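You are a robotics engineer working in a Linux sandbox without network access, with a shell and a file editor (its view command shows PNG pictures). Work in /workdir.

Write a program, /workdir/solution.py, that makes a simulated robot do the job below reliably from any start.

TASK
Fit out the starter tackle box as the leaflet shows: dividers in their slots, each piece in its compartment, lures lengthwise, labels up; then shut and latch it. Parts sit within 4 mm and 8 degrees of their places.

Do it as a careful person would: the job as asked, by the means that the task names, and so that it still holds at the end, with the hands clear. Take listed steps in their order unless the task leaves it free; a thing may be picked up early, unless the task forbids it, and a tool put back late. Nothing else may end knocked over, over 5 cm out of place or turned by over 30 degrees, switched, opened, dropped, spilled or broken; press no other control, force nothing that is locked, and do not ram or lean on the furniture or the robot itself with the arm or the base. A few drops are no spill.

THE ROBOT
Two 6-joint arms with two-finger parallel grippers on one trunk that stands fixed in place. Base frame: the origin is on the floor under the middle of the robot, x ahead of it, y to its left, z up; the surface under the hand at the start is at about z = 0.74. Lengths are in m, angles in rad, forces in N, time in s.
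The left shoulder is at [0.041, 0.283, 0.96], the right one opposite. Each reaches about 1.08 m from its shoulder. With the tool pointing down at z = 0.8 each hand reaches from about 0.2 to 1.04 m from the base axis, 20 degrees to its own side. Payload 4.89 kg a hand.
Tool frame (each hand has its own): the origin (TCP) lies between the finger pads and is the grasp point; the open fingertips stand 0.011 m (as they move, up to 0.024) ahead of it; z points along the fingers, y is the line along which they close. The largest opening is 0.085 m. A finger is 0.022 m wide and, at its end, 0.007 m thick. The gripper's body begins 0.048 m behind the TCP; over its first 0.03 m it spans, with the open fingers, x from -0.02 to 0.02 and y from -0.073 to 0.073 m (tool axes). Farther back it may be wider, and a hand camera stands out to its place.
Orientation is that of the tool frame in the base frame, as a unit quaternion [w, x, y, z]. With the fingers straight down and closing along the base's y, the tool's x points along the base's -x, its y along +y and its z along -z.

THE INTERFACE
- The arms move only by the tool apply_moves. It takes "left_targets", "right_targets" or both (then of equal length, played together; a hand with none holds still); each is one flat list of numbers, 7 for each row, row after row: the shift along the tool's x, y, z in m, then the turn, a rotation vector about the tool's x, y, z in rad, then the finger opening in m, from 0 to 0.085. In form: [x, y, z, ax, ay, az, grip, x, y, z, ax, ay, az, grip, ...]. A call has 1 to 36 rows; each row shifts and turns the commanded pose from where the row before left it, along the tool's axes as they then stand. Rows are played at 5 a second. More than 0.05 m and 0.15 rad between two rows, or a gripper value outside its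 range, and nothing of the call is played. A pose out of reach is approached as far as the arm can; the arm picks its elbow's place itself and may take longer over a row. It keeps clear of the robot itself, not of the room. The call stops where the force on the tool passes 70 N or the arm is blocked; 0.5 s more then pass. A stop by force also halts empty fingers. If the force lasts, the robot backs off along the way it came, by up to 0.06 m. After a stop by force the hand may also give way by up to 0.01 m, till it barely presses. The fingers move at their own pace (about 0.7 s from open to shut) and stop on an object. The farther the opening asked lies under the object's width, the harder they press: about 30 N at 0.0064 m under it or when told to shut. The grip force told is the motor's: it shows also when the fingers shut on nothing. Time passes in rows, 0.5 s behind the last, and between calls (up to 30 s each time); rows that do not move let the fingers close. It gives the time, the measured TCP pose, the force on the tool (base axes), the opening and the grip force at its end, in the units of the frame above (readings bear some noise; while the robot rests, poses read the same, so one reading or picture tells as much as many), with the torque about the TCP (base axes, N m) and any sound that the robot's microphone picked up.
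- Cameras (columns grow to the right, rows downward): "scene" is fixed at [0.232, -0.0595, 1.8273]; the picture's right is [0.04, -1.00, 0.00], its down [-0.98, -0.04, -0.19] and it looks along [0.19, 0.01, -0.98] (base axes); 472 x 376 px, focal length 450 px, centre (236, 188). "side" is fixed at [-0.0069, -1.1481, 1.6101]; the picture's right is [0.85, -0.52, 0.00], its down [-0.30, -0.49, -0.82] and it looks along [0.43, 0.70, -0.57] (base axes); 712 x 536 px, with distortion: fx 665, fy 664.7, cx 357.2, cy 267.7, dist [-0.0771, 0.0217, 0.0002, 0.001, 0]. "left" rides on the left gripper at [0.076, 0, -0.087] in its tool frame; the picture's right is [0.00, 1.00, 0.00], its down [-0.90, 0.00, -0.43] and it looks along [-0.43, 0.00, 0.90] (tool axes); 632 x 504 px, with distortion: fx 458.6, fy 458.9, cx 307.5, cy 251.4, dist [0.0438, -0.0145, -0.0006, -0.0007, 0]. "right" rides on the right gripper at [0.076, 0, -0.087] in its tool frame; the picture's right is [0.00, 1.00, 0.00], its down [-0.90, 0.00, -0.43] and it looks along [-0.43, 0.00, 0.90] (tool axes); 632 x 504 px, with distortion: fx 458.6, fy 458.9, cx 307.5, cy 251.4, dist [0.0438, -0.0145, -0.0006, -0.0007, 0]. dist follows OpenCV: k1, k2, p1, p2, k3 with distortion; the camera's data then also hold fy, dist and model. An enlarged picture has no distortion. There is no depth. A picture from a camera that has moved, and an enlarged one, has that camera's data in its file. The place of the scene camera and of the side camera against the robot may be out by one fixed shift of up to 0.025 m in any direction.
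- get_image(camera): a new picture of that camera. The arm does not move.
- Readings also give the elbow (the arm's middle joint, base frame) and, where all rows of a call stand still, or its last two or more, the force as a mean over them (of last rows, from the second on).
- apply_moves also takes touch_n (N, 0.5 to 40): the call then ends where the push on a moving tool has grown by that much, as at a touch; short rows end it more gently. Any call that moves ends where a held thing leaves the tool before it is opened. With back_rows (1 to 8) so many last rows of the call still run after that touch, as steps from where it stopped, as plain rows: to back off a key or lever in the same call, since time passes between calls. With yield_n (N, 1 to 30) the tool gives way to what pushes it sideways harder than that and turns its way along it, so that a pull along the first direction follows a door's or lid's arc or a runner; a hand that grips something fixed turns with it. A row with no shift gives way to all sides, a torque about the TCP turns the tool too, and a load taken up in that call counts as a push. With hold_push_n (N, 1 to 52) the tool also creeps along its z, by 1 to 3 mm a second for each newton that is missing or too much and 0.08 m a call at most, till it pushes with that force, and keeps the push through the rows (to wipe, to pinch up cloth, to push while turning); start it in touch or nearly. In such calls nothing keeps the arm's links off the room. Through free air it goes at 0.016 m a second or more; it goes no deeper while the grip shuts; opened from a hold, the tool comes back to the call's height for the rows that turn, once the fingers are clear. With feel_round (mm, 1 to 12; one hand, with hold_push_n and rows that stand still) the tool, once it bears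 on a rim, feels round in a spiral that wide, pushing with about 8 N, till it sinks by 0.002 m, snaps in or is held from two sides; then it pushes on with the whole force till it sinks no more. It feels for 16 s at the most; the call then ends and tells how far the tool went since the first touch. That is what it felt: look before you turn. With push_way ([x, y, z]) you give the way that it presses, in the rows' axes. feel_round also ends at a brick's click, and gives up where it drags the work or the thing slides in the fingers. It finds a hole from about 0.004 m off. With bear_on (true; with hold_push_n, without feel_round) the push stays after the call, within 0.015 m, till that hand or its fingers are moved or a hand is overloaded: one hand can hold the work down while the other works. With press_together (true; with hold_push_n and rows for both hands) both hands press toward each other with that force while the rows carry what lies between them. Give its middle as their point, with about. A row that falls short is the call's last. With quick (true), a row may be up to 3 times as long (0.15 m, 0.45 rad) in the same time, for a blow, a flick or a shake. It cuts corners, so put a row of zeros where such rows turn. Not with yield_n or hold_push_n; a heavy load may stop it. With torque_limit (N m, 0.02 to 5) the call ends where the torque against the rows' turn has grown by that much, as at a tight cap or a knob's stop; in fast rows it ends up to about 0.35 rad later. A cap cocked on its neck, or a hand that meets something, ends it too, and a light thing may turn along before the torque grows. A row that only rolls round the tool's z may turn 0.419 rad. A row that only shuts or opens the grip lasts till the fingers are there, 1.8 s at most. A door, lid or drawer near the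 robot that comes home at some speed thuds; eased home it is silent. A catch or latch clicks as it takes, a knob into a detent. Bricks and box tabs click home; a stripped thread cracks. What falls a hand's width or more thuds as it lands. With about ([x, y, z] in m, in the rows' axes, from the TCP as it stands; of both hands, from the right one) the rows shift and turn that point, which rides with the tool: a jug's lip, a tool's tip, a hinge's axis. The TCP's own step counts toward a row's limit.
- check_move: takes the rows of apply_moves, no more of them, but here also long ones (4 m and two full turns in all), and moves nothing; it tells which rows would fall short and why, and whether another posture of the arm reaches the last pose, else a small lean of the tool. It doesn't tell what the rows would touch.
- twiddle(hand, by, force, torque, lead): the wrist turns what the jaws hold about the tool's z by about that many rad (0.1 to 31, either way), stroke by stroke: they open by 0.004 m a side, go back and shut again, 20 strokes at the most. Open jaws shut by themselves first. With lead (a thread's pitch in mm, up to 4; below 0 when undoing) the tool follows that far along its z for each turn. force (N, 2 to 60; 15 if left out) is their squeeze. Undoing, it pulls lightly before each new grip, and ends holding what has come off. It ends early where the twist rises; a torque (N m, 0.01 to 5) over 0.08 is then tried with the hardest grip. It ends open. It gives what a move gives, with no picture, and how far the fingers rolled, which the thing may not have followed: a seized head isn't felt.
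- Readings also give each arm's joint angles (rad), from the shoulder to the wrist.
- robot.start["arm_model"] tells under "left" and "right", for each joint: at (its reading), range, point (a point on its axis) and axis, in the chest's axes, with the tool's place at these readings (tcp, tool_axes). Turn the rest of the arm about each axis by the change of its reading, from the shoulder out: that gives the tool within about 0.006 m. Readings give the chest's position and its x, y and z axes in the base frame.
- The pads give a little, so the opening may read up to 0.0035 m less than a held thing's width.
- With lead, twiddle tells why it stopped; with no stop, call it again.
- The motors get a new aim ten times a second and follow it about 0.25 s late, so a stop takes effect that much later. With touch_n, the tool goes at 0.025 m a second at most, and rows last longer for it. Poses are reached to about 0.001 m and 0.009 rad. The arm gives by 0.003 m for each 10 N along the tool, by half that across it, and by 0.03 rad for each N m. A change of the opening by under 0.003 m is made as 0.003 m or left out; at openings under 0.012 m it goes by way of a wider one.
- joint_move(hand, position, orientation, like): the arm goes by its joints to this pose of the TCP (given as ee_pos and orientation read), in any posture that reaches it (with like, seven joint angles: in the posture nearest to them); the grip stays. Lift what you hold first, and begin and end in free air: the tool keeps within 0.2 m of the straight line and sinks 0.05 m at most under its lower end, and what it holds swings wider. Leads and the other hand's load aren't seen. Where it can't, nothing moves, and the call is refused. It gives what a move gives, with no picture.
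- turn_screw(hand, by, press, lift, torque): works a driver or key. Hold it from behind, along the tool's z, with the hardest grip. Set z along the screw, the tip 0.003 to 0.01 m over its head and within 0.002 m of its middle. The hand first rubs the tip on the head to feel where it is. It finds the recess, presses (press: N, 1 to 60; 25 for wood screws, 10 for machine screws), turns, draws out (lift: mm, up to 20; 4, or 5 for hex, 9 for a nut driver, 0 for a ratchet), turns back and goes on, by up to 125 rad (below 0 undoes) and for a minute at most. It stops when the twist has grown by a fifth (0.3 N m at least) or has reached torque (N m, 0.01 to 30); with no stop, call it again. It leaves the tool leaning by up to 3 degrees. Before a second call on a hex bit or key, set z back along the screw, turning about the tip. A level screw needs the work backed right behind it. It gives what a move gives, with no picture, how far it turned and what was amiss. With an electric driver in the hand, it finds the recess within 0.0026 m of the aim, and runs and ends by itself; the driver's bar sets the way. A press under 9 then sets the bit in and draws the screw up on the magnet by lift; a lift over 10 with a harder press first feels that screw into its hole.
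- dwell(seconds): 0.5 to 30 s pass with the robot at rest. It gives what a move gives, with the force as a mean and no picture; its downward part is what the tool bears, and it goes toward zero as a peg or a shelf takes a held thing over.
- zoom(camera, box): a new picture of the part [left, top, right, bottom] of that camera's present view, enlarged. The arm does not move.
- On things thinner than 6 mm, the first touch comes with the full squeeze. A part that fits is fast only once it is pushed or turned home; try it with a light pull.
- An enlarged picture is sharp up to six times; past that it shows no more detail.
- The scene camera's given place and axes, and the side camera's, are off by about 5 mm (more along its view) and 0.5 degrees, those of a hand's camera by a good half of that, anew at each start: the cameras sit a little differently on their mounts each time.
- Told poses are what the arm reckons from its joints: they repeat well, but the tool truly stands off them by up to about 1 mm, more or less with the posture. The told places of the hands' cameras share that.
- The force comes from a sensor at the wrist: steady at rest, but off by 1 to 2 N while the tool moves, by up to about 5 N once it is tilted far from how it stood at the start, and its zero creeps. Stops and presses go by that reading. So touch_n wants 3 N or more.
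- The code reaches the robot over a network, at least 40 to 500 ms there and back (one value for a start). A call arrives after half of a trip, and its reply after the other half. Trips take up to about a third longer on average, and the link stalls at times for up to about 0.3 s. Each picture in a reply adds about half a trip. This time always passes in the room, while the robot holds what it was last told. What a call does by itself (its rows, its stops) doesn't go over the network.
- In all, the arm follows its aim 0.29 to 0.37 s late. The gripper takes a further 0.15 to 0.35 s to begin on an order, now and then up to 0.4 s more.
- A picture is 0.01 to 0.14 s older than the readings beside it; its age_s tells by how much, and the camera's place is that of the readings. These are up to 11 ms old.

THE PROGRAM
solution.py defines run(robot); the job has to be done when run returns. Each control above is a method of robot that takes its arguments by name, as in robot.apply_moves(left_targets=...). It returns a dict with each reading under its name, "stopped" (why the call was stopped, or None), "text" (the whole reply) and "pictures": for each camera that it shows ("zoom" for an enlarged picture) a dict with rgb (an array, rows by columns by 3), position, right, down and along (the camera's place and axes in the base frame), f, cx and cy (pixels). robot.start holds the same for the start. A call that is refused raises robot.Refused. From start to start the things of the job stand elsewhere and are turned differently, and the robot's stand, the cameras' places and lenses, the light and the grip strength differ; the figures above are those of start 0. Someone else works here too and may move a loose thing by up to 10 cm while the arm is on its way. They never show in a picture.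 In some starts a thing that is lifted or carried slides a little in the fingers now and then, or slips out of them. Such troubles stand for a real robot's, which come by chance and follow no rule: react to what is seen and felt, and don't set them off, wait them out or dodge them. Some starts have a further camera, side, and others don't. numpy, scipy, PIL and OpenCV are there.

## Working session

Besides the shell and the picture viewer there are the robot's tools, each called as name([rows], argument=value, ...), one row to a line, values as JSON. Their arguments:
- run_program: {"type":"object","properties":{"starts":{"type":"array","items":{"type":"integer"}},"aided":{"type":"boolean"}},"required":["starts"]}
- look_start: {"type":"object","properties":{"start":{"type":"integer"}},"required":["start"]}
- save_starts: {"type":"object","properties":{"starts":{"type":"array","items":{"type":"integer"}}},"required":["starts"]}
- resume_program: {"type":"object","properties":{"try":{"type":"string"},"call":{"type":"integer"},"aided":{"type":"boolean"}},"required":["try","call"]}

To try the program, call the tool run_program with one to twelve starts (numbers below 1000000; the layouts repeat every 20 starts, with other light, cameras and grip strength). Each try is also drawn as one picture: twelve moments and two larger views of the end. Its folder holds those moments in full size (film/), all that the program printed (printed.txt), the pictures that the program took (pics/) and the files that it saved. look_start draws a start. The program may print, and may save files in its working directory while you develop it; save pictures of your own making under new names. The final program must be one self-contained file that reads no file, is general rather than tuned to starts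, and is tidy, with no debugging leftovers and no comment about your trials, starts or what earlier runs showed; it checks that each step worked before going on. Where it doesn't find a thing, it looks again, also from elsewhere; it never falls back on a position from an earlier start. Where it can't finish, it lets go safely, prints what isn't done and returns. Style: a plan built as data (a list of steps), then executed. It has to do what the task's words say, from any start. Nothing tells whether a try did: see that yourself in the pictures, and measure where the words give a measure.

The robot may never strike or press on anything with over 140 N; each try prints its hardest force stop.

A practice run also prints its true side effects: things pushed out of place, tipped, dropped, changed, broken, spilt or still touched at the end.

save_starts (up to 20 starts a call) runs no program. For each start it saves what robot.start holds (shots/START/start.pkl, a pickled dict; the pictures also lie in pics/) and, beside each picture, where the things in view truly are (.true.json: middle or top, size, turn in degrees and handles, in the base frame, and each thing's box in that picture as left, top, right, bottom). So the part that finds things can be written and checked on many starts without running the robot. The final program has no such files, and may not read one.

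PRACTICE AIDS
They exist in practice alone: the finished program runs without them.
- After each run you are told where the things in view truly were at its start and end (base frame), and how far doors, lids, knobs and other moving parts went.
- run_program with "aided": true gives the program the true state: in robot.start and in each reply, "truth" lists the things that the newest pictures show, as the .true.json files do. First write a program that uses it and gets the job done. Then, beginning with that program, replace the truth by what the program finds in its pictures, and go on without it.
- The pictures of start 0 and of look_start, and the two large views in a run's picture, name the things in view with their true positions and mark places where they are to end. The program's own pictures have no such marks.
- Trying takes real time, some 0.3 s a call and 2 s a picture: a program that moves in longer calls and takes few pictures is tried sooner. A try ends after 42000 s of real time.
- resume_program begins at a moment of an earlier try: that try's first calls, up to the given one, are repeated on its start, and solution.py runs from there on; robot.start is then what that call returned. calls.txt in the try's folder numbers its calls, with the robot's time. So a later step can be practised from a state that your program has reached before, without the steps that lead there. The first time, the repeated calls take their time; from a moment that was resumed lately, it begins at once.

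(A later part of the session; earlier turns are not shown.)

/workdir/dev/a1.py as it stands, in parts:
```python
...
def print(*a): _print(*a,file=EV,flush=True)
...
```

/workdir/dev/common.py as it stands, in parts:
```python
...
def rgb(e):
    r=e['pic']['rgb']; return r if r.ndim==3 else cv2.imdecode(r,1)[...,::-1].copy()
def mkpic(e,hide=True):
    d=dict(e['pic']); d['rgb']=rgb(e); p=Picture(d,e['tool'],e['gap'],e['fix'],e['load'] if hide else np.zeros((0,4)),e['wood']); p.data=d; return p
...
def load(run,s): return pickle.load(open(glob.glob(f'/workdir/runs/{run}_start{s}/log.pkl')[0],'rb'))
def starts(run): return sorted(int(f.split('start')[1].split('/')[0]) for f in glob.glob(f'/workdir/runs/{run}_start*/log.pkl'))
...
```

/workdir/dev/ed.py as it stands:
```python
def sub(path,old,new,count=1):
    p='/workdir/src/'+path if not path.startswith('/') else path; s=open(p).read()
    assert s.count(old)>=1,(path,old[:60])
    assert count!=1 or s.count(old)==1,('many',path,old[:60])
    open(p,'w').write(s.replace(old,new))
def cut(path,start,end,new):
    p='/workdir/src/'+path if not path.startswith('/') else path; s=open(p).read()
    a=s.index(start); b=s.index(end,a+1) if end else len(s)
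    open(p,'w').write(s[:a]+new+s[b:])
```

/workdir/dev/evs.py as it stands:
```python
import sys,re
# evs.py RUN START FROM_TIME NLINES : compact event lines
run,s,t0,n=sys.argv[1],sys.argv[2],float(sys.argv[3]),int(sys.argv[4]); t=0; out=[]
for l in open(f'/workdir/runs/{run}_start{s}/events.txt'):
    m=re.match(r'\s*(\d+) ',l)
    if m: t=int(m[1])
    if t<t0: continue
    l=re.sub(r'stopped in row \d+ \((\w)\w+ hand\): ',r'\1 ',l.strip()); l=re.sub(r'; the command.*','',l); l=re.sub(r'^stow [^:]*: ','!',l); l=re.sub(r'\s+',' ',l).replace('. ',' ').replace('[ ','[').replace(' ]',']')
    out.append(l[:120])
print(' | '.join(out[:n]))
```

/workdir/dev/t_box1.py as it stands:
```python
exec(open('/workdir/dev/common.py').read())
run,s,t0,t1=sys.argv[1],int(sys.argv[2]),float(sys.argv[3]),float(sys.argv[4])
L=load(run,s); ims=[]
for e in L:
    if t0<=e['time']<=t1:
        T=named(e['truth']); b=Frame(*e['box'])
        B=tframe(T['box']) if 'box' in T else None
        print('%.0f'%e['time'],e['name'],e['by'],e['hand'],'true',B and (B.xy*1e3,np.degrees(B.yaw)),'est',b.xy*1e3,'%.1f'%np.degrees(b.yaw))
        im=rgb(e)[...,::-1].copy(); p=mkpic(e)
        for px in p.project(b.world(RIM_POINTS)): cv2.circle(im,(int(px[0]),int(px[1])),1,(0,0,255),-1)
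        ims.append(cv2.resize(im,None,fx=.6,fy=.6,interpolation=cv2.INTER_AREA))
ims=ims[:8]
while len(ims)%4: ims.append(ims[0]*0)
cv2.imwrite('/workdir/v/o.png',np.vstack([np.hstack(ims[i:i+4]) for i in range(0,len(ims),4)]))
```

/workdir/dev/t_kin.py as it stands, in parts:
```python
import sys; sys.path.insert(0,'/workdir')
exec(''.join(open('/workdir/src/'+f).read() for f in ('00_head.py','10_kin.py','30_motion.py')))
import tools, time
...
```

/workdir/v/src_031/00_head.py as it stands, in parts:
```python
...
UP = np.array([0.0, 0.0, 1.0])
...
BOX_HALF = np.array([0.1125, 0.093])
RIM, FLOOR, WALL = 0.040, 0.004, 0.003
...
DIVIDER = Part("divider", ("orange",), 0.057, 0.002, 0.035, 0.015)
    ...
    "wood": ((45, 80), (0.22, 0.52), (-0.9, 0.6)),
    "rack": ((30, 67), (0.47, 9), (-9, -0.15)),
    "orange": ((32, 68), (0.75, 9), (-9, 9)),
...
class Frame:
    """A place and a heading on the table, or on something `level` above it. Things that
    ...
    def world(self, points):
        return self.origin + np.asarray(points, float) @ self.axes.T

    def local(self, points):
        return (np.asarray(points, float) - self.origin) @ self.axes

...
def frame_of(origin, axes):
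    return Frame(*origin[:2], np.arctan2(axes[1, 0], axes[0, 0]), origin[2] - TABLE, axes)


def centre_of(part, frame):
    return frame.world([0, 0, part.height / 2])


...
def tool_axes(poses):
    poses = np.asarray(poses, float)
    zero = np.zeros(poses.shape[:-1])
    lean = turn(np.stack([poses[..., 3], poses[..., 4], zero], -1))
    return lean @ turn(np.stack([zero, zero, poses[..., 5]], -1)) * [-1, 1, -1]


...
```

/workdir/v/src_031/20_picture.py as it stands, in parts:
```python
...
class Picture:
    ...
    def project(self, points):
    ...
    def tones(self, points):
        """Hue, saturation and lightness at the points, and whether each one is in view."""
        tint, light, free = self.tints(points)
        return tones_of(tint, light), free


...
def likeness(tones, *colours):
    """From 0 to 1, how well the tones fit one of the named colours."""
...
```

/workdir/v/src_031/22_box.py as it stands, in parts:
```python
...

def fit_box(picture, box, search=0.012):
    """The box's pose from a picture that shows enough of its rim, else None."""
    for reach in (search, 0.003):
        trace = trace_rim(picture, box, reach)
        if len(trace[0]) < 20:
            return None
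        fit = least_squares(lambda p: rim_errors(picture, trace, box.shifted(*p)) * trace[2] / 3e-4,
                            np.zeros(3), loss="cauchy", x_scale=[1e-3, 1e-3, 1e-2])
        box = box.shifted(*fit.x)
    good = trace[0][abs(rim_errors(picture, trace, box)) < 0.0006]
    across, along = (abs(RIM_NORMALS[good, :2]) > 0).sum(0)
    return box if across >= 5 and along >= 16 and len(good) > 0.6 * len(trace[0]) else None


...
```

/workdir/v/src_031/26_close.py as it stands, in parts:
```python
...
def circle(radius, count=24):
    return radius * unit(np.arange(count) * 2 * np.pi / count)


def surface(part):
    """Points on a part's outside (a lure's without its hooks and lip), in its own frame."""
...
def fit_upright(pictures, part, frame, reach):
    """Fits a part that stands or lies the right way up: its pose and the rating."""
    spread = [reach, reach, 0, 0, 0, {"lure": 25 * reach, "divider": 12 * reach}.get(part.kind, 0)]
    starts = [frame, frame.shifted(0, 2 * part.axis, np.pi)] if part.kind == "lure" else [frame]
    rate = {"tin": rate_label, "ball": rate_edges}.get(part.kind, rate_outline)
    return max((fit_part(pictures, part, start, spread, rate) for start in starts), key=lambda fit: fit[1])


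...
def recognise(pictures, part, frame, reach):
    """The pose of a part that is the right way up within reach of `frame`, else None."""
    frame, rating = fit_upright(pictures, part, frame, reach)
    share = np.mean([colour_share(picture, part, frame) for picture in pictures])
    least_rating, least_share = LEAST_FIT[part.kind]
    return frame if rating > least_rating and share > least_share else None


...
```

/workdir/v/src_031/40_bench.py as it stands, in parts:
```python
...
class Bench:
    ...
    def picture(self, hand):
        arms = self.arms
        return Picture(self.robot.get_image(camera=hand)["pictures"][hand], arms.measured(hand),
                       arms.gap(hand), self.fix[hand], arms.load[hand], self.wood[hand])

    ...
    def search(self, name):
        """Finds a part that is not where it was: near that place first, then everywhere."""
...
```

```bash
cd /workdir; cat > /tmp/e.py <<'E'
exec(open('/workdir/dev/ed.py').read())
sub('00_head.py','''    "rack": ((30''','''    "table": ((40, 80), (0.10, 0.70), (-1.7, 9)),
    "rim": ((80, 140), (0.08, 0.70), (-9, 9)),
    "rack": ((30''')
sub('22_box.py','''def fit_box(picture''','''def shows_outline(picture, box):
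    """Whether the table begins where the walls should end, at least at one side of the box.
    Dividers and inner walls have edges much like theirs."""
    shares = []
    for normal, across in (([1, 0, 0], [0, 1, 0]), ([-1, 0, 0], [0, 1, 0]), ([0, -1, 0], [1, 0, 0])):
        normal, steps = np.array(normal), np.linspace(-0.9, 0.9, 19)
        rim = np.r_[BOX_HALF, RIM] * (normal + UP + np.outer(steps[normal[0] ** 2 + abs(steps) > 0.35], across))
        facing = (box.local(picture.position) - rim[0]) @ normal > 0
        wall, wall_free = picture.tones(box.world(rim - WALL / 2 * normal))
        table, table_free = picture.tones(box.world(rim + 0.003 * normal - facing * RIM * UP))
        fitting = (likeness(wall, "rim") * likeness(table, "table"))[wall_free & table_free]
        shares.append(fitting.mean() if len(fitting) >= 3 else np.inf)
    return min(shares[:2]) < np.inf and min(shares) > 0.4


def fit_box(picture''')
sub('22_box.py','''    return box if across >= 5 and along >= 16 and len(good) > 0.6 * len(trace[0]) else None''','''    enough = across >= 5 and along >= 16 and len(good) > 0.6 * len(trace[0])
    return box if enough and shows_outline(picture, box) else None''')
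E
python /tmp/e.py; cat > dev/t_box8.py <<'E'
exec(open('/workdir/dev/common.py').read())
from multiprocessing import Pool
cv2.setNumThreads(1)
D=pickle.load(open('/workdir/v/boxset.pkl','rb')); F=pickle.load(open('/workdir/v/boxfits.pkl','rb'))
def feat(x): return shows_outline(mkpic(D[x[0]]),Frame(*x[2]))
if __name__=='__main__':
    ok=np.array(Pool(2).map(feat,F))
    err=np.array([f[3] for f in F]); s=np.array([D[f[0]]['s'] for f in F]); t=np.array([D[f[0]]['time'] for f in F])
    lidshut=(s==233)&(t>600); kind=np.array([f[1] for f in F]); right=(err<2)&~lidshut; wrong=(err>3)&~lidshut
    print(right.sum(),(ok&right).sum(),[(int((wrong&(kind==k)).sum()),int((ok&wrong&(kind==k)).sum())) for k in ('near','faru','faru5','farv')],'lidshut ok',(ok&lidshut).sum(),lidshut.sum())
    print([(D[F[i][0]]['s'],int(t[i]),D[F[i][0]]['name']) for i in np.where(right&~ok)[0]])
E
python dev/t_box8.py; cat src/42_lid.py
```

```text
635 628 [(12, 3), (305, 0), (189, 0), (259, 95)] lidshut ok 16 441
[(229, 131, 'check_box'), (229, 223, 'check_box'), (230, 1113, 'look_at_box'), (230, 1290, 'look_at_box'), (232, 1088, 'check_box'), (235, 996, 'check_box'), (235, 1143, 'check_box')]
# ---------------------------------------------------------------- the lid and its latch

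class LidWork(Bench):
    """The lid is guided by a tab that lies loosely between the fingers."""

    def forks(self, hands, angle):
        """The ways of guiding the lid to an angle, best first."""
        blocks, found = self.blocks("lid", "box", "latch"), []
        for rank, (low, high) in enumerate(FORK_LEANS):
            for hand, side, flip in product(hands, (-1, 1), (0, 1)):
                fork = Fork(hand, side, flip, low, high)
                poses, _ = fork_track(self.box, fork, np.linspace(LID_OPEN, angle, 9))
                poses = np.r_[[backed(poses[0], 0.05)], poses, [backed(poses[-1], 0.03)]]
                gap = self.arms.clearance(hand, poses, blocks, 0.03, PARK[other_hand(hand)]).min()
                if gap > 0.003:
                    found.append((min(gap, 0.02) * 50 - 0.4 * rank, fork))
        return [fork for _, fork in sorted(found, key=lambda entry: -entry[0])]

    def take_lid(self, angle, fork=None):
        """Takes the lid in a way that allows it to be guided to the angle."""
        fork = fork or next(iter(self.forks(HANDS, angle)), None)
        if fork is None:
            raise Trouble("no hand can guide the lid")
        self.look_at_box(fork.hand)
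        (tool,), (opening,) = fork_track(self.box, fork, [max(self.lid, 0.02)])
        self.go(fork.hand, backed(tool, 0.045), grip=opening, rest=0)
        tool[5] = self.arms.aim[fork.hand][5]
        self.fork = fork
        if self.arms.line(fork.hand, tool, step=0.005, touch_n=4):
            self.leave_lid()
            raise Trouble("the fingers met the lid")

    def swing_lid(self, angle):
        hand = self.fork.hand
        step = 0.07 if max(angle, self.lid) > 0.3 else 0.012
        angles = np.linspace(self.lid, angle, int(abs(angle - self.lid) / step) + 2)[1:]
        poses, openings = fork_track(self.box, self.fork, angles)
        poses[:, 5] = self.arms.aim[hand][5] + wrap(poses[:, 5] - self.arms.aim[hand][5])
        stopped = self.arms.play({hand: poses}, {hand: openings}, rest=1)
        self.lid = angles[np.linalg.norm((poses - self.arms.aim[hand])[:, :3], axis=1).argmin()]
        if stopped:
            raise Trouble("the lid did not swing freely")

    def hold_lid(self, angle, fork=None, lowest=None):
        """Brings the lid to an angle, and sees that it has come along."""
        self.take_lid(angle if lowest is None else lowest, fork)
        self.swing_lid(angle)
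        if lid_rating(self.picture(self.fork.hand), self.box, angle) < 0.2:
            raise Trouble("the lid did not come along")

    def leave_lid(self):
        """Draws the fingers off the tab; the lid is then either shut or laid back."""
        hand, self.fork = self.fork.hand, None
        self.arms.line(hand, backed(self.arms.aim[hand], 0.045), step=0.012)
        self.lid = LID_OPEN if self.lid > 0.3 else 0.0

    def lay_lid_back(self):
        if self.fork:
            hand = self.fork.hand
            self.park(other_hand(hand))
            self.swing_lid(LID_OPEN)
            self.leave_lid()
            self.park(hand)

    def shut_lid(self):
        if self.lid:
            self.hold_lid(1.0, lowest=0.0)
            self.swing_lid(0.2)
            self.swing_lid(0.01)
            self.leave_lid()
        self.look_at_box()

    def choose_latching(self):
        blocks, rated = self.blocks("box", "latch", "lid", "table"), []
        for hand, u, quarter, flip in product(HANDS, (0, -0.015, 0.015), range(4), (0, 1)):
            track, backing = flap_track(self.box, hand, u, quarter), backing_pose(self.box, other_hand(hand), flip)
            pushed = np.r_[track[::4], [moved(track[0], -0.006 * self.box.axes[:, 1])]]
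            gap = min(self.arms.clearance(hand, pushed, blocks, 0, backing).min(),
                      self.arms.clearance(other_hand(hand), backing, blocks, 0.07, track[-1]).min())
            rated.append((min(gap, 0.025) - 0.4 * abs(u), gap, hand, track, backing))
        _, gap, hand, track, backing = max(rated, key=lambda entry: entry[0])
        if gap < -0.005:
            raise Trouble("there is no room for both hands at the latch")
        return hand, track, backing

    def press_latch(self, hand, track):
        """Feels for the flap's end, rolls the flap up and pushes it till it clicks."""
        arms, inward = self.arms, self.box.axes[:, 1]
        self.go(hand, moved(track[0], -0.005 * inward + [0, 0, 0.06]), grip=0.0, rest=0)
        arms.line(hand, moved(track[0], -0.005 * inward), step=0.005, touch_n=4)
        if arms.line(hand, moved(track[0], 0.006 * inward), step=0.001, touch_n=3):
            track[:, :3] += ((arms.aim[hand] - track[0])[:3] @ inward) * inward
        track[:, :3] += 0.002 * inward
        arms.line(hand, *track[:14], step=0.004, rest=1)
        arms.line(hand, moved(arms.aim[hand], -0.006 * inward), moved(track[-1], -0.012 * inward))
        arms.line(hand, moved(track[-1], -0.002 * inward), step=0.003, rest=1)
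        for _ in range(12):
            if "click" in arms.reading["text"] or np.linalg.norm(arms.force(hand)) > 55:
                break
            arms.line(hand, moved(arms.aim[hand], 0.002 * inward), rest=1)
        # The fingers come clear before they rise, or they would lift the box and drop it.
        arms.line(hand, moved(track[-1], -0.012 * inward), step=0.002, rest=1)
        arms.rise(hand, 0.05)

    def latch(self):
        """One hand stands behind the box while the other presses the latch."""
        if is_latched(self.look_at_box(), self.box):
            return
        hand, track, backing = self.choose_latching()
        backer, behind = other_hand(hand), moved(backing, 0.005 * self.box.axes[:, 1])
        self.park(hand)
        self.go(backer, moved(behind, [0, 0, 0.04]), grip=0.07, rest=0)
        try:
            self.arms.line(backer, behind, backing, step=0.005, touch_n=4)
            self.press_latch(hand, track)
        finally:
            self.arms.line(backer, behind, moved(behind, [0, 0, 0.06]))
        if not is_latched(self.look_at_box(hand), self.box):
            raise Trouble("the latch has not taken")
```

```bash
cd /workdir; python dev/evs.py 031 236 250 40; echo; python dev/evs.py 031 231 100 25; echo; python dev/evs.py 031 233 0 200 | tr '|' '\n' | grep -v "RESULT\|touch\|> stow" | head -50 | tr '\n' '|'
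```

```text
258 STOP r it sank and bears again, or is held from two sides | 265 BOX True 8.5 check_box | 269 touch 4.7 | 271 > stow divider 5 | 271 pick left divider 0 lean -0.15 room 9.4 | 295 BOX True 2.8 check_box | 312 touch 0.5 | 313 > stow divider 6 | 313 pick left divider 0 lean -0.15 room 8.5 | 349 touch 0.6 | 350 > stow leader spool | 350 pick right tin 0 lean -0.35 room 20.0 | RESULT leader spool [-1 0.8] yaw 130 tilt 0 boxerr [0.5 1.9] | 389 > stow split shot tin | 389 pick left tin 0 lean 0 room 20.0 | RESULT split shot tin [0.5 -2.2] yaw 88 tilt 0 boxerr [-0.4 0.9] | 421 > stow bead jar | 421 pick left tin 0 lean 0.15 room 19.4 | 452 drag bead jar [-5.4 -5.9 0] 0 | 459 touch 0.4 | RESULT bead jar [1.8 0.8] yaw 113 tilt 0 boxerr [0.4 0.1] | 467 > stow hook tin | 467 pick left tin 0 lean 0 room 20.0 | 492 drag hook tin [4.2 1.2 0] 0 | 500 touch 0.5 | RESULT hook tin [-0.6 0.4] yaw 3 tilt 0 boxerr [-0.1 0.1] | 507 > stow popper | 507 pick right lure 0 lean 0 room 20.0 | 517 LOCERR popper [-0.7 2.9] 1 | 527 BOX False 0.0 check_box | RESULT popper [-1.5 0.2] yaw 0 tilt 0 boxerr [0.4 1.2] | 546 > stow green crankbait | 546 pick right lure 0 lean 0 room 20.0 | 580 BOX True 2.0 examine_upright | RESULT green crankbait [-1 -0.1] yaw -1 tilt 0 boxerr [0.4 0.9] | 584 > stow purple crankbait | 584 pick right lure 0 lean 0 room 20.0 | RESULT purple crankbait [-2.8 0.2] yaw -1 tilt 0 boxerr [0.4 1.3] | 619 > stow bobber | 619 pick right ball 0 lean 0 room 20.0

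107 all divider 1 [0.1 0.6 2.2] tilt 2 true 0 box [-55.7 60.4 24.2] divider | 120 touch -0.2 | 121 > stow divider 2 | 121 pick left divider 0 lean 0 room 14.0 | 135 BOX True 2.7 check_box | 152 touch -0.2 | 153 > stow divider 3 | 153 pick left divider 0 lean 0 room 14.0 | 162 STOP l the held thing left the tool | !the divider 3 has not come along | 164 pick left divider 0 lean 0 room 14.0 | 173 set aside | 197 all divider 3 [0.4 0.8 0.1] tilt 1 true 0 box [-187.5 -162.8 17.1] divider | !the left hand cannot take the divider 3 to its place | 197 pick left divider 0 lean 0 room 20.0 | 213 set aside | 237 all divider 3 [0.7 0.4 0.4] tilt 1 true 0 box [-187.9 -163.5 17.4] divider | !the left hand cannot take the divider 3 to its place | 237 pick left divider 0 lean 0 room 20.0 | 253 set aside | 277 all divider 3 [0.8 0.6 0.5] tilt 1 true 0 box [-187.5 -162.3 17.5] divider | !the left hand cannot take the divider 3 to its place | 277 pick left divider 0 lean 0 room 20.0 | 293 set aside | 317 all divider 3 [0.2 1.1 0.6] tilt 1 true 0 box [-187.7 -163.1 17.6] divider

0 > survey | 10 > calibrate left | 35 > calibrate right | 58 > take stock | seen 15 rack [647 232.] bar None | 58 pick left divider 0 lean 0 room 14.0 | 103 pick left divider 0 lean 0 room 14.0 | 135 pick left divider 0 lean 0 room 14.0 | 167 pick left divider 0 lean 0 room 14.0 | 199 pick left divider 0 lean 0 room 14.0 | 230 pick left divider 0 lean 0 room 20.0 | 261 pick left tin 0 lean 0 room 20.0 | 285 pick left tin 0 lean 0 room 20.0 | 291 MISS split shot tin 1 | !the split shot tin is no longer where it was | 294 MISS split shot tin 1 | 297 MISS split shot tin 2 | 301 MISS split shot tin 2 | 313 pick left tin 0 lean 0 room 20.0 | 340 drag split shot tin [4.9 4.9 0] 0 | 355 drag split shot tin [4 1.7 0] 0 |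 370 pick left tin 0 lean 0 room 20.0 | 397 drag bead jar [1.3 3.1 0] -0 | 410 pick left tin 0 lean 0 room 20.0 | 435 drag hook tin [3.9 1.8 0] -0 | 449 pick right lure 0 lean 0 room 20.0 | 470 BOX False 0.0 check_box | 492 drag popper [3.6 -0.3 0] 1 | 509 pick right lure 0 lean 0 room 20.0 | 546 drag green crankbait [-3.1 -0.4 0] -1 | 564 pick right lure 0 lean 0 room 20.0 | 594 pick right ball 0 lean 0 room 20.0 | 625 pick right ball 0 lean 0 room 20.0 | slot error 7.0 | !the divider 6 does not stand in its slot | 726 ALLERR divider 6 [-2 -1.3 4.3] tilt 3 true 0 box [53.6 -63.4 25.3] divider | 726 pick right divider 0 lean 0 room 5.4 | 754 STOP r it sank and bears again, or is held from two sides | !the divider 6 does not go into its place | 758 BOX False 0.0 check_box | 760 BOX False 0.0 look_at_box | 762 BOX False 0.0 look_at_box | 767 BOX False 0.0 look_at_box | 769 BOX False 0.0 look_at_box | !the box does not look as it should | 772 BOX False 0.0 check_box | 774 BOX False 0.0 look_at_box | 776 BOX False 0.0 look_at_box | 781 BOX False 0.0 look_at_box | 783 BOX False 0.0 look_at_box |
```

```bash
cd /workdir; cat src/35_poses.py | sed -n 1,110p; python dev/t_box1.py 031 233 724 762 | cut -c1-150
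```

```text
# ---------------------------------------------------------------- where the hands go

Fork = namedtuple("Fork", "hand side flip low high")
Grasp = namedtuple("Grasp", "name hand turn lean way fork lid", defaults=[0, None, LID_OPEN])
Load = namedtuple("Load", "shape frame tool")

HOVER = 0.07
MEETING = np.array([0.52, 0.0, 1.06])
LEANS = (0, 0.15, -0.15, 0.35, -0.35)
PARK = {hand: pose(np.array([0.40, -0.47, 1.10]) * mirror(hand), 0) for hand in HANDS}
# Views of the table: x, y for the left hand, y for the right hand, and lean.
SURVEY = ((0.44, 0.36, -0.40, 0.33), (0.60, 0.36, -0.40, 0.15),
          (0.62, 0.24, -0.30, -0.2), (0.60, 0.12, -0.17, 0.15), (0.44, 0.12, -0.17, 0.33))
SURVEY_HEIGHT = 1.20
# How far the wrist may lean toward the latch and toward the hinge while it guides the lid.
FORK_LEANS = ((-0.78, 0.3), (-0.78, 0.0), (-0.65, 0.0), (-0.65, -0.15), (-0.5, -0.15),
              (-0.4, -0.3), (-0.2, 0.0), (0.0, 0.0))


def tip_height(part, lean=0.0):
    """How far over a part's foot the fingertips hold it."""
    height = part.height - part.depth
    return max(height, 0.002 + 0.011 * abs(lean)) if part.kind == "lure" else height


def open_width(part):
    return part.width + {"divider": 0.016, "lure": 0.022, "plate": 0.009}.get(part.kind, 0.016)


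def release_width(part):
    """Tins drop straightest from fingers that open wide; beside a lure there is no room."""
    return part.width + {"tin": 0.025, "ball": 0.007, "lure": 0.0022}.get(part.kind, 0.012)


def ways_to_hold(part, frame):
    """The shapes by which a part can be picked, each with its frame, the best first. A part
    that has fallen over is picked like an upright one of another shape."""
    def stand_in(kind, axes, remedy, depth=part.depth):
        length, width, height = abs(axes.T @ frame.axes) @ [part.length, part.width, part.height]
        shape = part._replace(kind=kind, length=length, width=width, height=height, depth=depth, remedy=remedy)
        return shape, frame_about(shape, centre_of(part, frame), axes)

    def pinch(along, width):
        shape = part._replace(kind="pinch", width=width, hold=0.0, remedy=SET_ASIDE)
        return shape, frame_about(shape, frame.world([along, part.axis, part.height / 2]), spin(frame.yaw))

    x, y, z = frame.axes.T
    if part.kind == "lure":
        pinches = [pinch(part.length / 2 - 0.014, 0.021), pinch(0.0, 0.034), pinch(-0.02, 0.034)]
        return [(part, frame)] * frame.upright + pinches
    if part.kind == "divider" and y[2] > 0.5:
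        return [stand_in("plate", np.c_[z, x, y], HAND_OVER, 0.005), stand_in("plate", np.c_[x, -z, y], SET_ASIDE, 0.005)]
    if part.kind != "tin" or frame.upright:
        return [(part, frame)]
    if abs(z[2]) < 0.7:
        return [stand_in("wheel", np.c_[y, z, x], HAND_OVER, depth) for depth in (0.012, 0.0055)]
    return [stand_in("tin", frame.axes, SET_ASIDE) if z[2] > 0 else stand_in("tin", np.c_[-x, y, -z], HAND_OVER)]


def grasp_turns(part):
    return ALL_ROUND if part.kind in ("tin", "ball") else (0, np.pi)


def grasp_pose(part, frame, turn_by, lean):
    """The tool pose that holds a part, turned against it by `turn_by` and leaning along its x."""
    axes = frame.axes @ tool_axes(pose([0, 0, 0], turn_by, lean * unit(turn_by)))
    return backed(pose_of(frame.world([part.hold, 0, tip_height(part, lean)]), axes), finger_tip(part.width))


def place_turns(part, turn_by, lean):
    """The turns against its place with which a part can be put there. Beside a lure the
    fingers must not lean toward the ribs."""
    if part.kind == "lure":
        toward_head = lean * np.cos(turn_by)
        return [turn_by] if (toward_head * part.hold >= 0 if part.hold else abs(lean) < 0.17) else []
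    return {"tin": ALL_ROUND, "ball": (-np.pi / 2, np.pi / 2), "divider": (0, np.pi)}[part.kind]


def drop_height(part, lean):
    """How far over the box's floor the fingers have to let a part go."""
    return RIM + 0.0015 + 0.011 * abs(lean) - FLOOR - tip_height(part) if part.kind == "tin" else 0.0


def load_shape(part, frame, tool):
    """Balls in the tool frame that cover a held part."""
    radius = 0.012 if part.kind == "tin" else part.height / 2
    reach = np.maximum(np.array([part.length, part.width]) / 2 - 0.7 * radius, 0)
    points = np.array([[x, y, part.height / 2] for x in np.linspace(-1, 1, 7) * reach[0]
                       for y in np.unique(np.linspace(-1, 1, 3) * reach[1])])
    return np.c_[(frame.world(points) - tool[:3]) @ tool_axes(tool), np.full(len(points), radius)]


def carried(tool, start, end):
    """The tool pose that takes what the tool holds from one frame to another."""
    return pose_of(end.world(start.local(tool[:3])), end.axes @ start.axes.T @ tool_axes(tool))


def stacked(tool, *rises):
    return np.array([moved(tool, [0, 0, rise]) for rise in rises])


def meeting_frames(part, taker):
    """Poses in mid-air in which a part's top is turned toward the hand that takes it over."""
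    side = -mirror(taker)[1] * np.pi / 2
    for tilt, way, yaw in product((0.6, 0.8, 1.0, 1.5), (0, 0.4, -0.4), ALL_ROUND):
        axes = tool_axes(pose([0, 0, 0], yaw, tilt * unit(side + way))) * [-1, 1, -1]
        yield frame_about(part, MEETING, axes)


def fingertip_pose(point, yaw, lean):
726 examine_all_round examine_all_round right true (array([709., -40.]), np.float64(-49.0)) est [708.52 -40.21] -48.9
745 check_box bring_over_place right true (array([709., -39.]), np.float64(-49.0)) est [708.52 -40.21] -48.9
758 check_box bring_over_place right true (array([699., -49.]), np.float64(-49.0)) est [708.27 -38.42] -48.9
760 look_at_box check_box right true (array([708.,  31.]), np.float64(-48.00000000000001)) est [708.27 -38.42] -48.9
```

View /workdir/v/o.png

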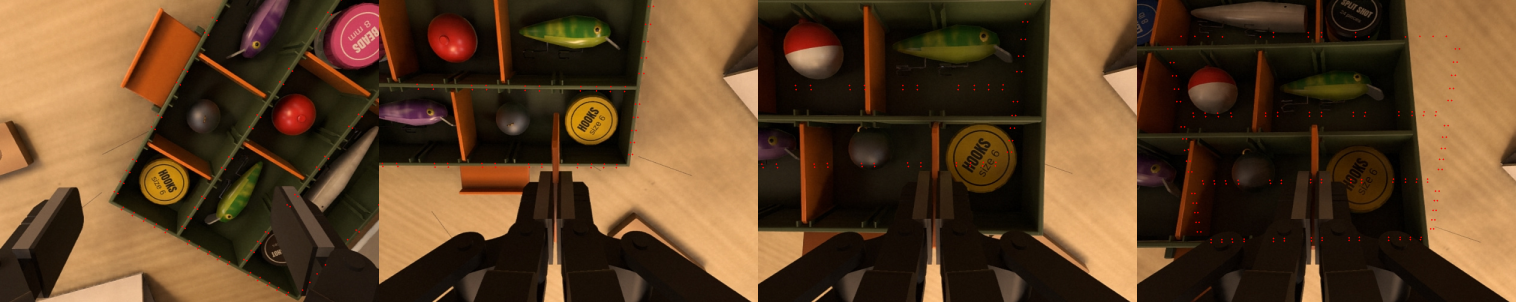

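```bash
cd /workdir; cat > dev/t_inhand.py <<'E'
exec(open('/workdir/dev/common.py').read())
import re
rows=[]
for run in ('022','024','030','031'):
    for s in starts(run):
        ev=open(f'/workdir/runs/{run}_start{s}/events.txt').read().split('\n')
        feels=[int(l.split()[0]) for l in ev if 'STOP' in l and re.search('sank|felt|feel|snap|drag',l)]
        for e in load(run,s):
            if e['name']=='check_box' and len(e['load']) and e['part'].startswith('divider') and e['gap']<.005:
                D=[t for t in e['truth'] if t['name']=='divider' and np.linalg.norm(t['centre']-e['tool'][:3])<.05]
                if not D: continue
                t=D[0]; ax=tool_axes(e['tool']); exp=e['load'][:,:3].mean(0)
                d=((t['centre']-e['tool'][:3])@ax-exp)*1e3
                rows.append((run,s,int(e['time']),e['hand'][0],round(float(np.hypot(*e['tool'][3:5])),2),*d.round(1),t['tilt'],any(0<f-e['time']<30 for f in feels)))
R=np.array([r[5:] for r in rows],float)
print(len(rows),'feel',R[:,4].sum(),'median',np.median(R,0),'mad',np.median(abs(R-np.median(R,0)),0))
for r in rows:
    if r[-1] or abs(r[5])>1.8 or abs(r[7]-np.median(R[:,2]))>2 or r[8]>2: print(*r)
E
python dev/t_inhand.py
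```

```text
233 feel 40.0 median [0.  0.  0.1 0.  0. ] mad [0.7 0.5 0.4 0.  0. ]
024 200 82 l 0.0 -1.5 -0.4 -0.5 1 True
024 200 118 l 0.0 -1.3 -1.1 3.6 1 False
024 200 264 l 0.01 -1.1 -2.0 0.9 2 True
024 200 298 l 0.0 -0.9 0.0 -0.0 0 True
024 201 246 l 0.0 0.9 0.0 4.9 1 False
024 203 277 l 0.0 0.5 0.5 4.9 1 False
024 204 190 r 0.0 1.9 -0.1 0.4 180 True
024 204 234 l 0.01 -0.8 -1.0 0.0 0 True
024 204 274 l 0.0 -0.9 -1.6 -0.4 0 True
024 204 317 l 0.0 -1.8 -0.4 -0.1 0 True
024 204 358 l 0.0 -0.7 -1.6 5.1 1 True
024 205 88 l 0.0 1.3 -0.4 -0.6 0 True
024 205 128 l 0.0 -0.1 -0.4 4.9 0 False
024 205 199 l 0.0 -1.1 -0.3 2.6 1 False
024 205 265 l 0.0 -0.3 -0.3 2.2 0 True
024 205 280 l 0.0 -1.0 -1.0 1.1 9 False
024 207 318 l 0.01 1.7 -0.6 -0.2 0 True
024 209 152 r 0.0 0.0 -0.1 3.8 1 False
024 209 198 l 0.01 -0.4 1.7 5.5 0 False
030 220 87 l 0.0 2.2 0.4 -0.2 0 False
030 220 226 l 0.0 0.4 0.6 4.6 0 False
030 221 88 l 0.0 0.2 -0.4 -0.9 0 True
030 221 259 l 0.0 -0.4 -0.4 4.3 1 True
030 221 329 l 0.01 -1.1 -0.9 3.3 0 True
030 221 399 l 0.01 -0.7 -1.9 1.9 0 True
030 223 98 l 0.0 -1.1 -0.7 3.5 0 False
030 223 150 l 0.01 0.1 -0.1 3.0 1 False
030 223 252 l 0.01 -1.5 -0.3 -0.5 0 True
030 223 289 l 0.01 -1.4 0.1 3.9 1 True
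030 225 88 l 0.0 1.4 1.3 3.5 2 True
030 226 215 l 0.0 2.2 0.8 -6.4 15 False
030 226 226 l 0.0 1.4 0.6 -6.0 15 False
030 226 362 l 0.0 -0.3 0.3 -0.4 0 True
030 226 518 l 0.0 -0.3 0.5 4.0 0 False
030 227 93 l 0.0 0.2 0.3 0.5 0 True
030 227 244 l 0.0 -2.8 0.3 0.6 0 False
030 227 407 l 0.0 -1.9 -0.9 0.0 0 False
030 228 94 l 0.0 0.9 -0.4 0.4 0 True
030 228 133 l 0.01 -0.7 0.8 -0.4 0 True
030 228 223 l 0.01 0.3 0.5 0.3 0 True
030 228 260 l 0.0 -0.4 1.3 0.1 0 True
030 229 259 l 0.0 0.4 -0.4 2.4 0 False
031 230 829 l 0.01 7.4 -0.5 8.9 29 False
031 230 845 l 0.0 8.8 -0.9 10.1 32 False
031 230 867 l 0.01 6.6 -0.6 -28.0 21 False
031 230 1263 r 0.0 -1.3 0.7 3.1 2 True
031 230 1623 l 0.01 0.8 0.7 3.8 1 True
031 230 1690 l 0.01 0.7 0.4 3.6 0 True
031 230 1755 l 0.01 1.2 -0.4 4.5 0 True
031 230 1814 l 0.0 1.5 -0.0 4.1 1 False
031 230 1871 l 0.01 0.4 -0.7 4.5 1 False
031 230 2330 r 0.0 0.0 0.4 -1.5 3 False
031 230 2533 r 0.01 0.2 -2.5 -1.2 3 False
031 232 448 r 0.01 1.2 0.0 -3.1 0 False
031 233 745 r 0.01 2.7 -0.1 3.4 3 True
031 233 758 r 0.01 0.4 0.2 5.2 15 False
031 233 772 r 0.01 -12.6 -0.1 4.8 73 False
031 233 786 r 0.01 -12.5 -0.2 5.2 73 False
031 233 799 r 0.01 -12.2 0.3 4.7 73 False
031 233 813 r 0.01 -13.2 -0.3 4.8 72 False
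031 233 827 r 0.01 -12.5 0.5 4.8 73 False
031 233 841 r 0.01 -12.6 -0.1 5.7 73 False
031 233 1335 l 0.0 -1.6 -0.5 0.2 180 False
031 233 1349 l 0.0 -1.9 -0.5 0.4 180 False
031 233 1363 l 0.01 -1.7 -0.4 0.0 180 False
031 233 1377 l 0.01 -2.0 -0.2 0.1 180 False
031 233 1390 l 0.0 -1.9 0.0 0.1 180 False
031 233 1404 l 0.0 -1.7 0.2 -0.3 180 False
031 233 1418 l 0.01 -1.9 -0.4 0.7 180 False
031 233 1432 l 0.01 -1.6 0.0 0.6 180 False
031 233 1446 l 0.0 -1.6 -0.5 0.1 180 False
031 234 103 l 0.0 0.5 -0.3 0.2 0 True
031 234 150 l 0.0 -0.3 0.6 4.1 1 False
031 234 281 l 0.0 -2.0 0.8 -0.2 0 False
031 234 448 l 0.0 -0.2 -0.4 4.7 1 False
031 234 1005 r 0.01 -2.1 1.2 4.8 5 True
031 234 1020 r 0.01 -2.3 0.9 5.7 6 True
031 234 1165 l 0.01 1.9 -0.6 4.6 3 True
031 235 382 l 0.0 -0.4 -0.3 0.2 0 True
031 235 1044 l 0.01 5.5 0.9 5.1 1 False
031 235 1069 l 0.01 6.6 0.2 4.2 3 True
031 235 1131 l 0.0 -0.0 -0.3 4.6 1 False
031 236 195 r 0.35 -6.9 1.1 3.1 0 True
031 236 217 r 0.35 -7.9 0.5 1.3 7 False
031 236 230 r 0.35 -8.3 1.0 0.9 7 True
031 237 772 l 0.0 -3.0 0.2 5.3 3 True
031 237 849 r 0.0 2.6 0.8 5.4 2 True
031 239 176 l 0.0 1.4 0.6 3.6 1 True
```

```bash
cd /workdir; python dev/evs.py 031 236 130 22; echo; sed -n 1,193p src/26_close.py
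```

```text
137 touch 0.4 | 138 > stow divider 3 | 138 pick right divider 0 lean 0 room 9.3 | 177 touch 0.3 | 178 > stow divider 4 | 178 pick right divider 0 lean -0.35 room 14.0 | 213 STOP r it sank and bears again, or is held from two sides | !the divider 4 does not go into its place | 217 BOX False 0.0 check_box | 219 BOX False 0.0 look_at_box | 221 BOX False 0.0 look_at_box | 226 BOX False 0.0 look_at_box | 228 BOX False 0.0 look_at_box | !the box does not look as it should | 231 BOX False 0.0 check_box | 233 BOX True 12.2 look_at_box | 258 STOP r it sank and bears again, or is held from two sides | 265 BOX True 8.5 check_box | 269 touch 4.7 | 271 > stow divider 5 | 271 pick left divider 0 lean -0.15 room 9.4 | 295 BOX True 2.8 check_box

# ---------------------------------------------------------------- fitting a part closely

# The least rating, and the least share of its colour, by which a part is recognised.
LEAST_FIT = {"tin": (0.3, 0.2), "lure": (0.45, 0.4), "ball": (0.58, 0.3), "divider": (0.4, 0.45)}
# A search in all six ways that a pose can be off.
LOOSE = np.array([0.006] * 3 + [0.2] * 3)


def circle(radius, count=24):
    return radius * unit(np.arange(count) * 2 * np.pi / count)


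def surface(part):
    """Points on a part's outside (a lure's without its hooks and lip), in its own frame."""
    half = np.array([part.length, part.width, part.height]) / 2
    if part.kind == "divider":
        points = np.array(list(product((-1, 1), repeat=3))) * half
    elif part.kind == "tin":
        points = np.array([[x, y, z] for x, y in circle(half[0]) for z in (-half[2], half[2])])
    elif part.kind == "ball":
        points = half[[0, 0, 0]] * [[x, y, np.sin(up)] for up in np.linspace(-1.5, 1.5, 21) for x, y in circle(np.cos(up))]
    else:
        places, radii = np.array(LURE_BODIES[part.length]) / 1000
        points = np.array([[x, y + part.axis, z * half[2] / radii.max()]
                           for x, radius in zip(places, radii) for y, z in circle(radius, 16)])
    return points + [0, 0, half[2]]


def silhouette(picture, points, count=56):
    """Evenly spread points of a convex body's outline, and the outward directions there."""
    pixels = picture.project(points).astype(np.float32)
    corners = cv2.convexHull(pixels, returnPoints=False).ravel()
    corners = np.r_[corners, corners[0]]
    run = np.r_[0, np.cumsum(np.linalg.norm(np.diff(pixels[corners], axis=0), axis=1))]
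    spots = (np.arange(count) + 0.5) * run[-1] / count
    outline = np.stack([np.interp(spots, run, points[corners, axis]) for axis in range(3)], -1)
    sides = np.diff(points[corners], axis=0)[np.clip(np.searchsorted(run, spots) - 1, 0, len(run) - 2)]
    outward = np.cross(sides, outline - picture.position)
    return outline, outward / (np.linalg.norm(outward, axis=1, keepdims=True) + 1e-12)


def displaced(points, centre, changes):
    """The points under each of several shifts and turns about the centre."""
    spun = np.einsum("nij,...j->n...i", turn(changes[:, 3:]), points - centre)
    return centre + spun + changes[:, :3].reshape(-1, *[1] * (points.ndim - 1), 3)


def changed(part, frame, change):
    return frame_about(part, centre_of(part, frame) + change[:3], turn(change[3:]) @ frame.axes)


def seen_mean(values, free, least=0.6):
    """The mean over what is in view, lowered if that is less than the share `least`."""
    return (values * free).sum(-1) / np.maximum(free.sum(-1), least * free.shape[-1])


def colour_step(picture, part, inner, outer):
    """How clearly the part's colour ends between pairs of points (1 is clear), and
    whether both are in view."""
    tint, light, free = picture.tints(np.stack([inner, outer]))
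    off = np.min([np.linalg.norm(tint - TINTS[colour], axis=-1) for colour in part.colours], axis=0)
    step = (off[1] - off[0]) / (off[1] + off[0] + 0.15) + part.relief * (light[0] - light[1])
    return step / (0.4 + part.relief / 2), free.all(0)


def rate_outline(picture, part, frame, changes, reach):
    """For each change of the pose, from -1 to 1: does the part's colour end at its outline?"""
    outline, outward = silhouette(picture, frame.world(surface(part)))
    inner, outer = (displaced(outline + out * outward, centre_of(part, frame), changes)
                    for out in (-min(reach, 0.4 * part.width), reach))
    step, free = colour_step(picture, part, inner, outer)
    return seen_mean(np.clip(step, -1, 1), free)


def rate_label(picture, part, frame, changes, _):
    """For each change of the pose, from -1 to 1: does the label's ring show?"""
    probes = frame.world([np.c_[circle(part.ring + more, 40), np.full(40, part.height)]
                          for more in (0, -0.0011, 0.0011)])
    _, light, free = picture.tints(displaced(probes, centre_of(part, frame), changes))
    light = -light if "yellow" in part.colours else light
    return seen_mean(np.clip((light[:, 0] - light[:, 1:].max(1)) / 0.25, -0.3, 1), free.all(1))


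def rate_border(picture, part, frame, changes, reach):
    """For each change of the pose, from -1 to 1: does the lid's white border show?"""
    corners = np.array([[-1, 1], [-1, -1], [1, -1], [1, 1]]) * (BOX_HALF - 0.002)
    corners = frame.world(np.c_[corners, np.full(4, 0.75 * part.height)])
    sides = np.repeat(np.diff(corners, axis=0), 16, axis=0)
    border = np.repeat(corners[:3], 16, axis=0) + sides * np.tile(np.linspace(0.03, 0.97, 16), 3)[:, None]
    across = np.cross(sides, border - picture.position)
    across *= (0.003 + reach) / np.linalg.norm(across, axis=1, keepdims=True)
    probes = border + np.array([0, -1, 1])[:, None, None] * across
    tint, light, free = picture.tints(displaced(probes, centre_of(part, frame), changes))
    white = light - np.linalg.norm(tint, axis=-1)
    rating = np.clip((white[:, 0] - np.maximum(white[:, 1:].max(1), -0.9)) / 0.25, -0.3, 1)
    return seen_mean(rating, free.all(1), 0.25)


def fit_part(pictures, part, frame, spread, rate=rate_outline):
    """The pose near `frame` that fits the pictures best, and its rating. `spread` bounds
    the search: shifts along and turns about the base's axes."""
    chance, spread = np.random.default_rng(0), np.array(spread, float)
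    for count in (2500, 600, 400, 300, 200, 200):
        changes = chance.uniform(-1, 1, (count, 6)) * spread
        changes[0] = 0
        reach = np.clip(0.4 * spread[0], 0.0008, 0.003)
        ratings = np.mean([rate(picture, part, frame, changes, reach) for picture in pictures], axis=0)
        best = changes[np.argsort(-ratings)[:1 if count > 200 else 4]].mean(0)
        frame = changed(part, frame, best)
        spread /= 2.2
    return frame, ratings.max()


def polish(pictures, part, frame, spread):
    """Brings a part's outline onto the nearest edges of its colour, by least squares."""
    spread = np.array(spread, float)
    for reach in (0.003, 0.002, 0.0012, 0.0012):
        offsets, slopes, wanted = np.linspace(-reach, reach, 31), [], []
        for picture in pictures:
            outline, outward = silhouette(picture, frame.world(surface(part)), 100)
            probes = outline + offsets[:, None, None] * outward
            step, free = colour_step(picture, part, probes - 0.0006 * outward, probes + 0.0006 * outward)
            peak = np.maximum(step - 0.6 * step.max(0), 0) + 1e-9
            weight = np.clip(2 * step.max(0) - 0.5, 0, 1) * free.all(0) / 4e-4
            slopes.append(np.c_[outward, np.cross(outline - centre_of(part, frame), outward)] * weight[:, None])
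            wanted.append(offsets @ peak / peak.sum(0) * weight)
        slopes, wanted = np.concatenate(slopes) * spread, np.concatenate(wanted)
        fit = least_squares(lambda share: np.r_[slopes @ share - wanted, share], np.zeros(6), loss="cauchy")
        frame = changed(part, frame, fit.x * spread)
    return frame


def rating_of(pictures, part, frame):
    return np.mean([rate_outline(picture, part, frame, np.zeros((1, 6)), 0.001) for picture in pictures])


def colour_share(picture, part, frame):
    """How much of what shows of the part has its colour."""
    centre = centre_of(part, frame)
    outline, _ = silhouette(picture, frame.world(surface(part)))
    tones, free = picture.tones(np.concatenate([centre + (outline - centre) * k for k in (0.5, 0.7)]))
    return seen_mean(likeness(tones, *part.colours), free)


def fit_upright(pictures, part, frame, reach):
    """Fits a part that stands or lies the right way up: its pose and the rating."""
    spread = [reach, reach, 0, 0, 0, {"lure": 25 * reach, "divider": 12 * reach}.get(part.kind, 0)]
    starts = [frame, frame.shifted(0, 2 * part.axis, np.pi)] if part.kind == "lure" else [frame]
    rate = {"tin": rate_label, "ball": rate_edges}.get(part.kind, rate_outline)
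    return max((fit_part(pictures, part, start, spread, rate) for start in starts), key=lambda fit: fit[1])


def shaded(part):
    """How a piece looks on the box's dark floor, where orange dividers tint what is white."""
    return part._replace(colours=("cream",) if part.colours == ("white",) else part.colours, relief=0.8)


def recognise(pictures, part, frame, reach):
    """The pose of a part that is the right way up within reach of `frame`, else None."""
    frame, rating = fit_upright(pictures, part, frame, reach)
    share = np.mean([colour_share(picture, part, frame) for picture in pictures])
    least_rating, least_share = LEAST_FIT[part.kind]
    return frame if rating > least_rating and share > least_share else None


def carve(pictures, part, place):
    """The biggest lump of space round a place that has the part's colour from all sides."""
    points = np.stack([place.world(grid(0.09, 0.09, 0.002, z - place.level)) for z in np.arange(0, 0.08, 0.002)])
    views = [picture.tones(points) for picture in pictures]
    against = sum((1 - likeness(tones, *part.colours)) * free for tones, free in views)
    lumps, _ = ndimage.label((against < 0.5) & (sum(free * 1 for _, free in views) > 1))
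    return points[lumps == 1 + np.bincount(lumps.ravel(), minlength=2)[1:].argmax()]


def fit_divider(pictures, lump, level):
    """A divider's pose however it lies, from the lump that shows it; else None. Most
    likely it lies flat on what is under it, which is `level` over the table."""
    centre, axes = lump.mean(0), np.linalg.eigh(np.cov(lump.T))[1][:, [2, 0, 1]]
    axes *= np.linalg.det(axes)
    flat = spin(np.arctan2(axes[1, 0], axes[0, 0])) @ turn([np.pi / 2, 0, 0])
    starts = [(centre, axes @ turn([roll, 0, 0]), LOOSE, 0.0) for roll in ALL_ROUND[:6]]
    starts.append((np.r_[centre[:2], TABLE + level + DIVIDER.width / 2], flat, LOOSE * [1, 1, 0, 0, 0, 1], 0.08))
    best = (0.0, None)
    for centre, axes, spread, favour in starts:
        frame, _ = fit_part(pictures, GLARING, frame_about(DIVIDER, centre, axes), 2 * spread)
        frame = polish(pictures, GLARING, polish(pictures, GLARING, frame, spread), spread)
        rating, centre = rating_of(pictures, GLARING, frame) + favour, centre_of(DIVIDER, frame)
        if rating > max(best[0], 0.5 + favour) and centre[2] > TABLE + level - 0.003:
            axes = frame.axes * ([1, 1, 1] if frame.axes[2, 2] > 0 else [-1, 1, -1])
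            best = rating, frame_about(DIVIDER, centre, axes if axes[2, 1] > 0 else axes * [-1, -1, 1])
    return best[1]
```

```bash
cd /workdir; cat > dev/t_div1.py <<'E'
exec(open('/workdir/dev/common.py').read())
L=load('031',236); ims=[]
for i,e in enumerate(L):
    if 178<=e['time']<=220:
        f=e['seen'].get('divider 4'); D=[t for t in e['truth'] if t['name']=='divider']
        p=mkpic(e); im=rgb(e)[...,::-1].copy()
        if f:
            f=frame_of(*f); c=centre_of(DIVIDER,f); t=min(D,key=lambda t:np.linalg.norm(t['centre']-c)); print(e['time'],e['name'],'prior err',(c-t['centre'])@f.axes*1e3)
            g=recognise([p],DIVIDER,f,.014); print('  fit err',g and (centre_of(DIVIDER,g)-t['centre'])@f.axes*1e3, g and fit_upright([p],DIVIDER,f,.014)[1])
            for px in p.project((g or f).world(surface(DIVIDER))): cv2.circle(im,(int(px[0]),int(px[1])),2,(255,255,0),-1)
        ims.append(cv2.resize(im,None,fx=.8,fy=.8,interpolation=cv2.INTER_AREA))
cv2.imwrite('/workdir/v/o.png',np.hstack(ims[:3]))
E
python dev/t_div1.py
```

```text
182.4 aim_at prior err [-1.13  0.88  0.5 ]
  fit err [0.44 0.62 0.5 ] 0.7063445102033512
```

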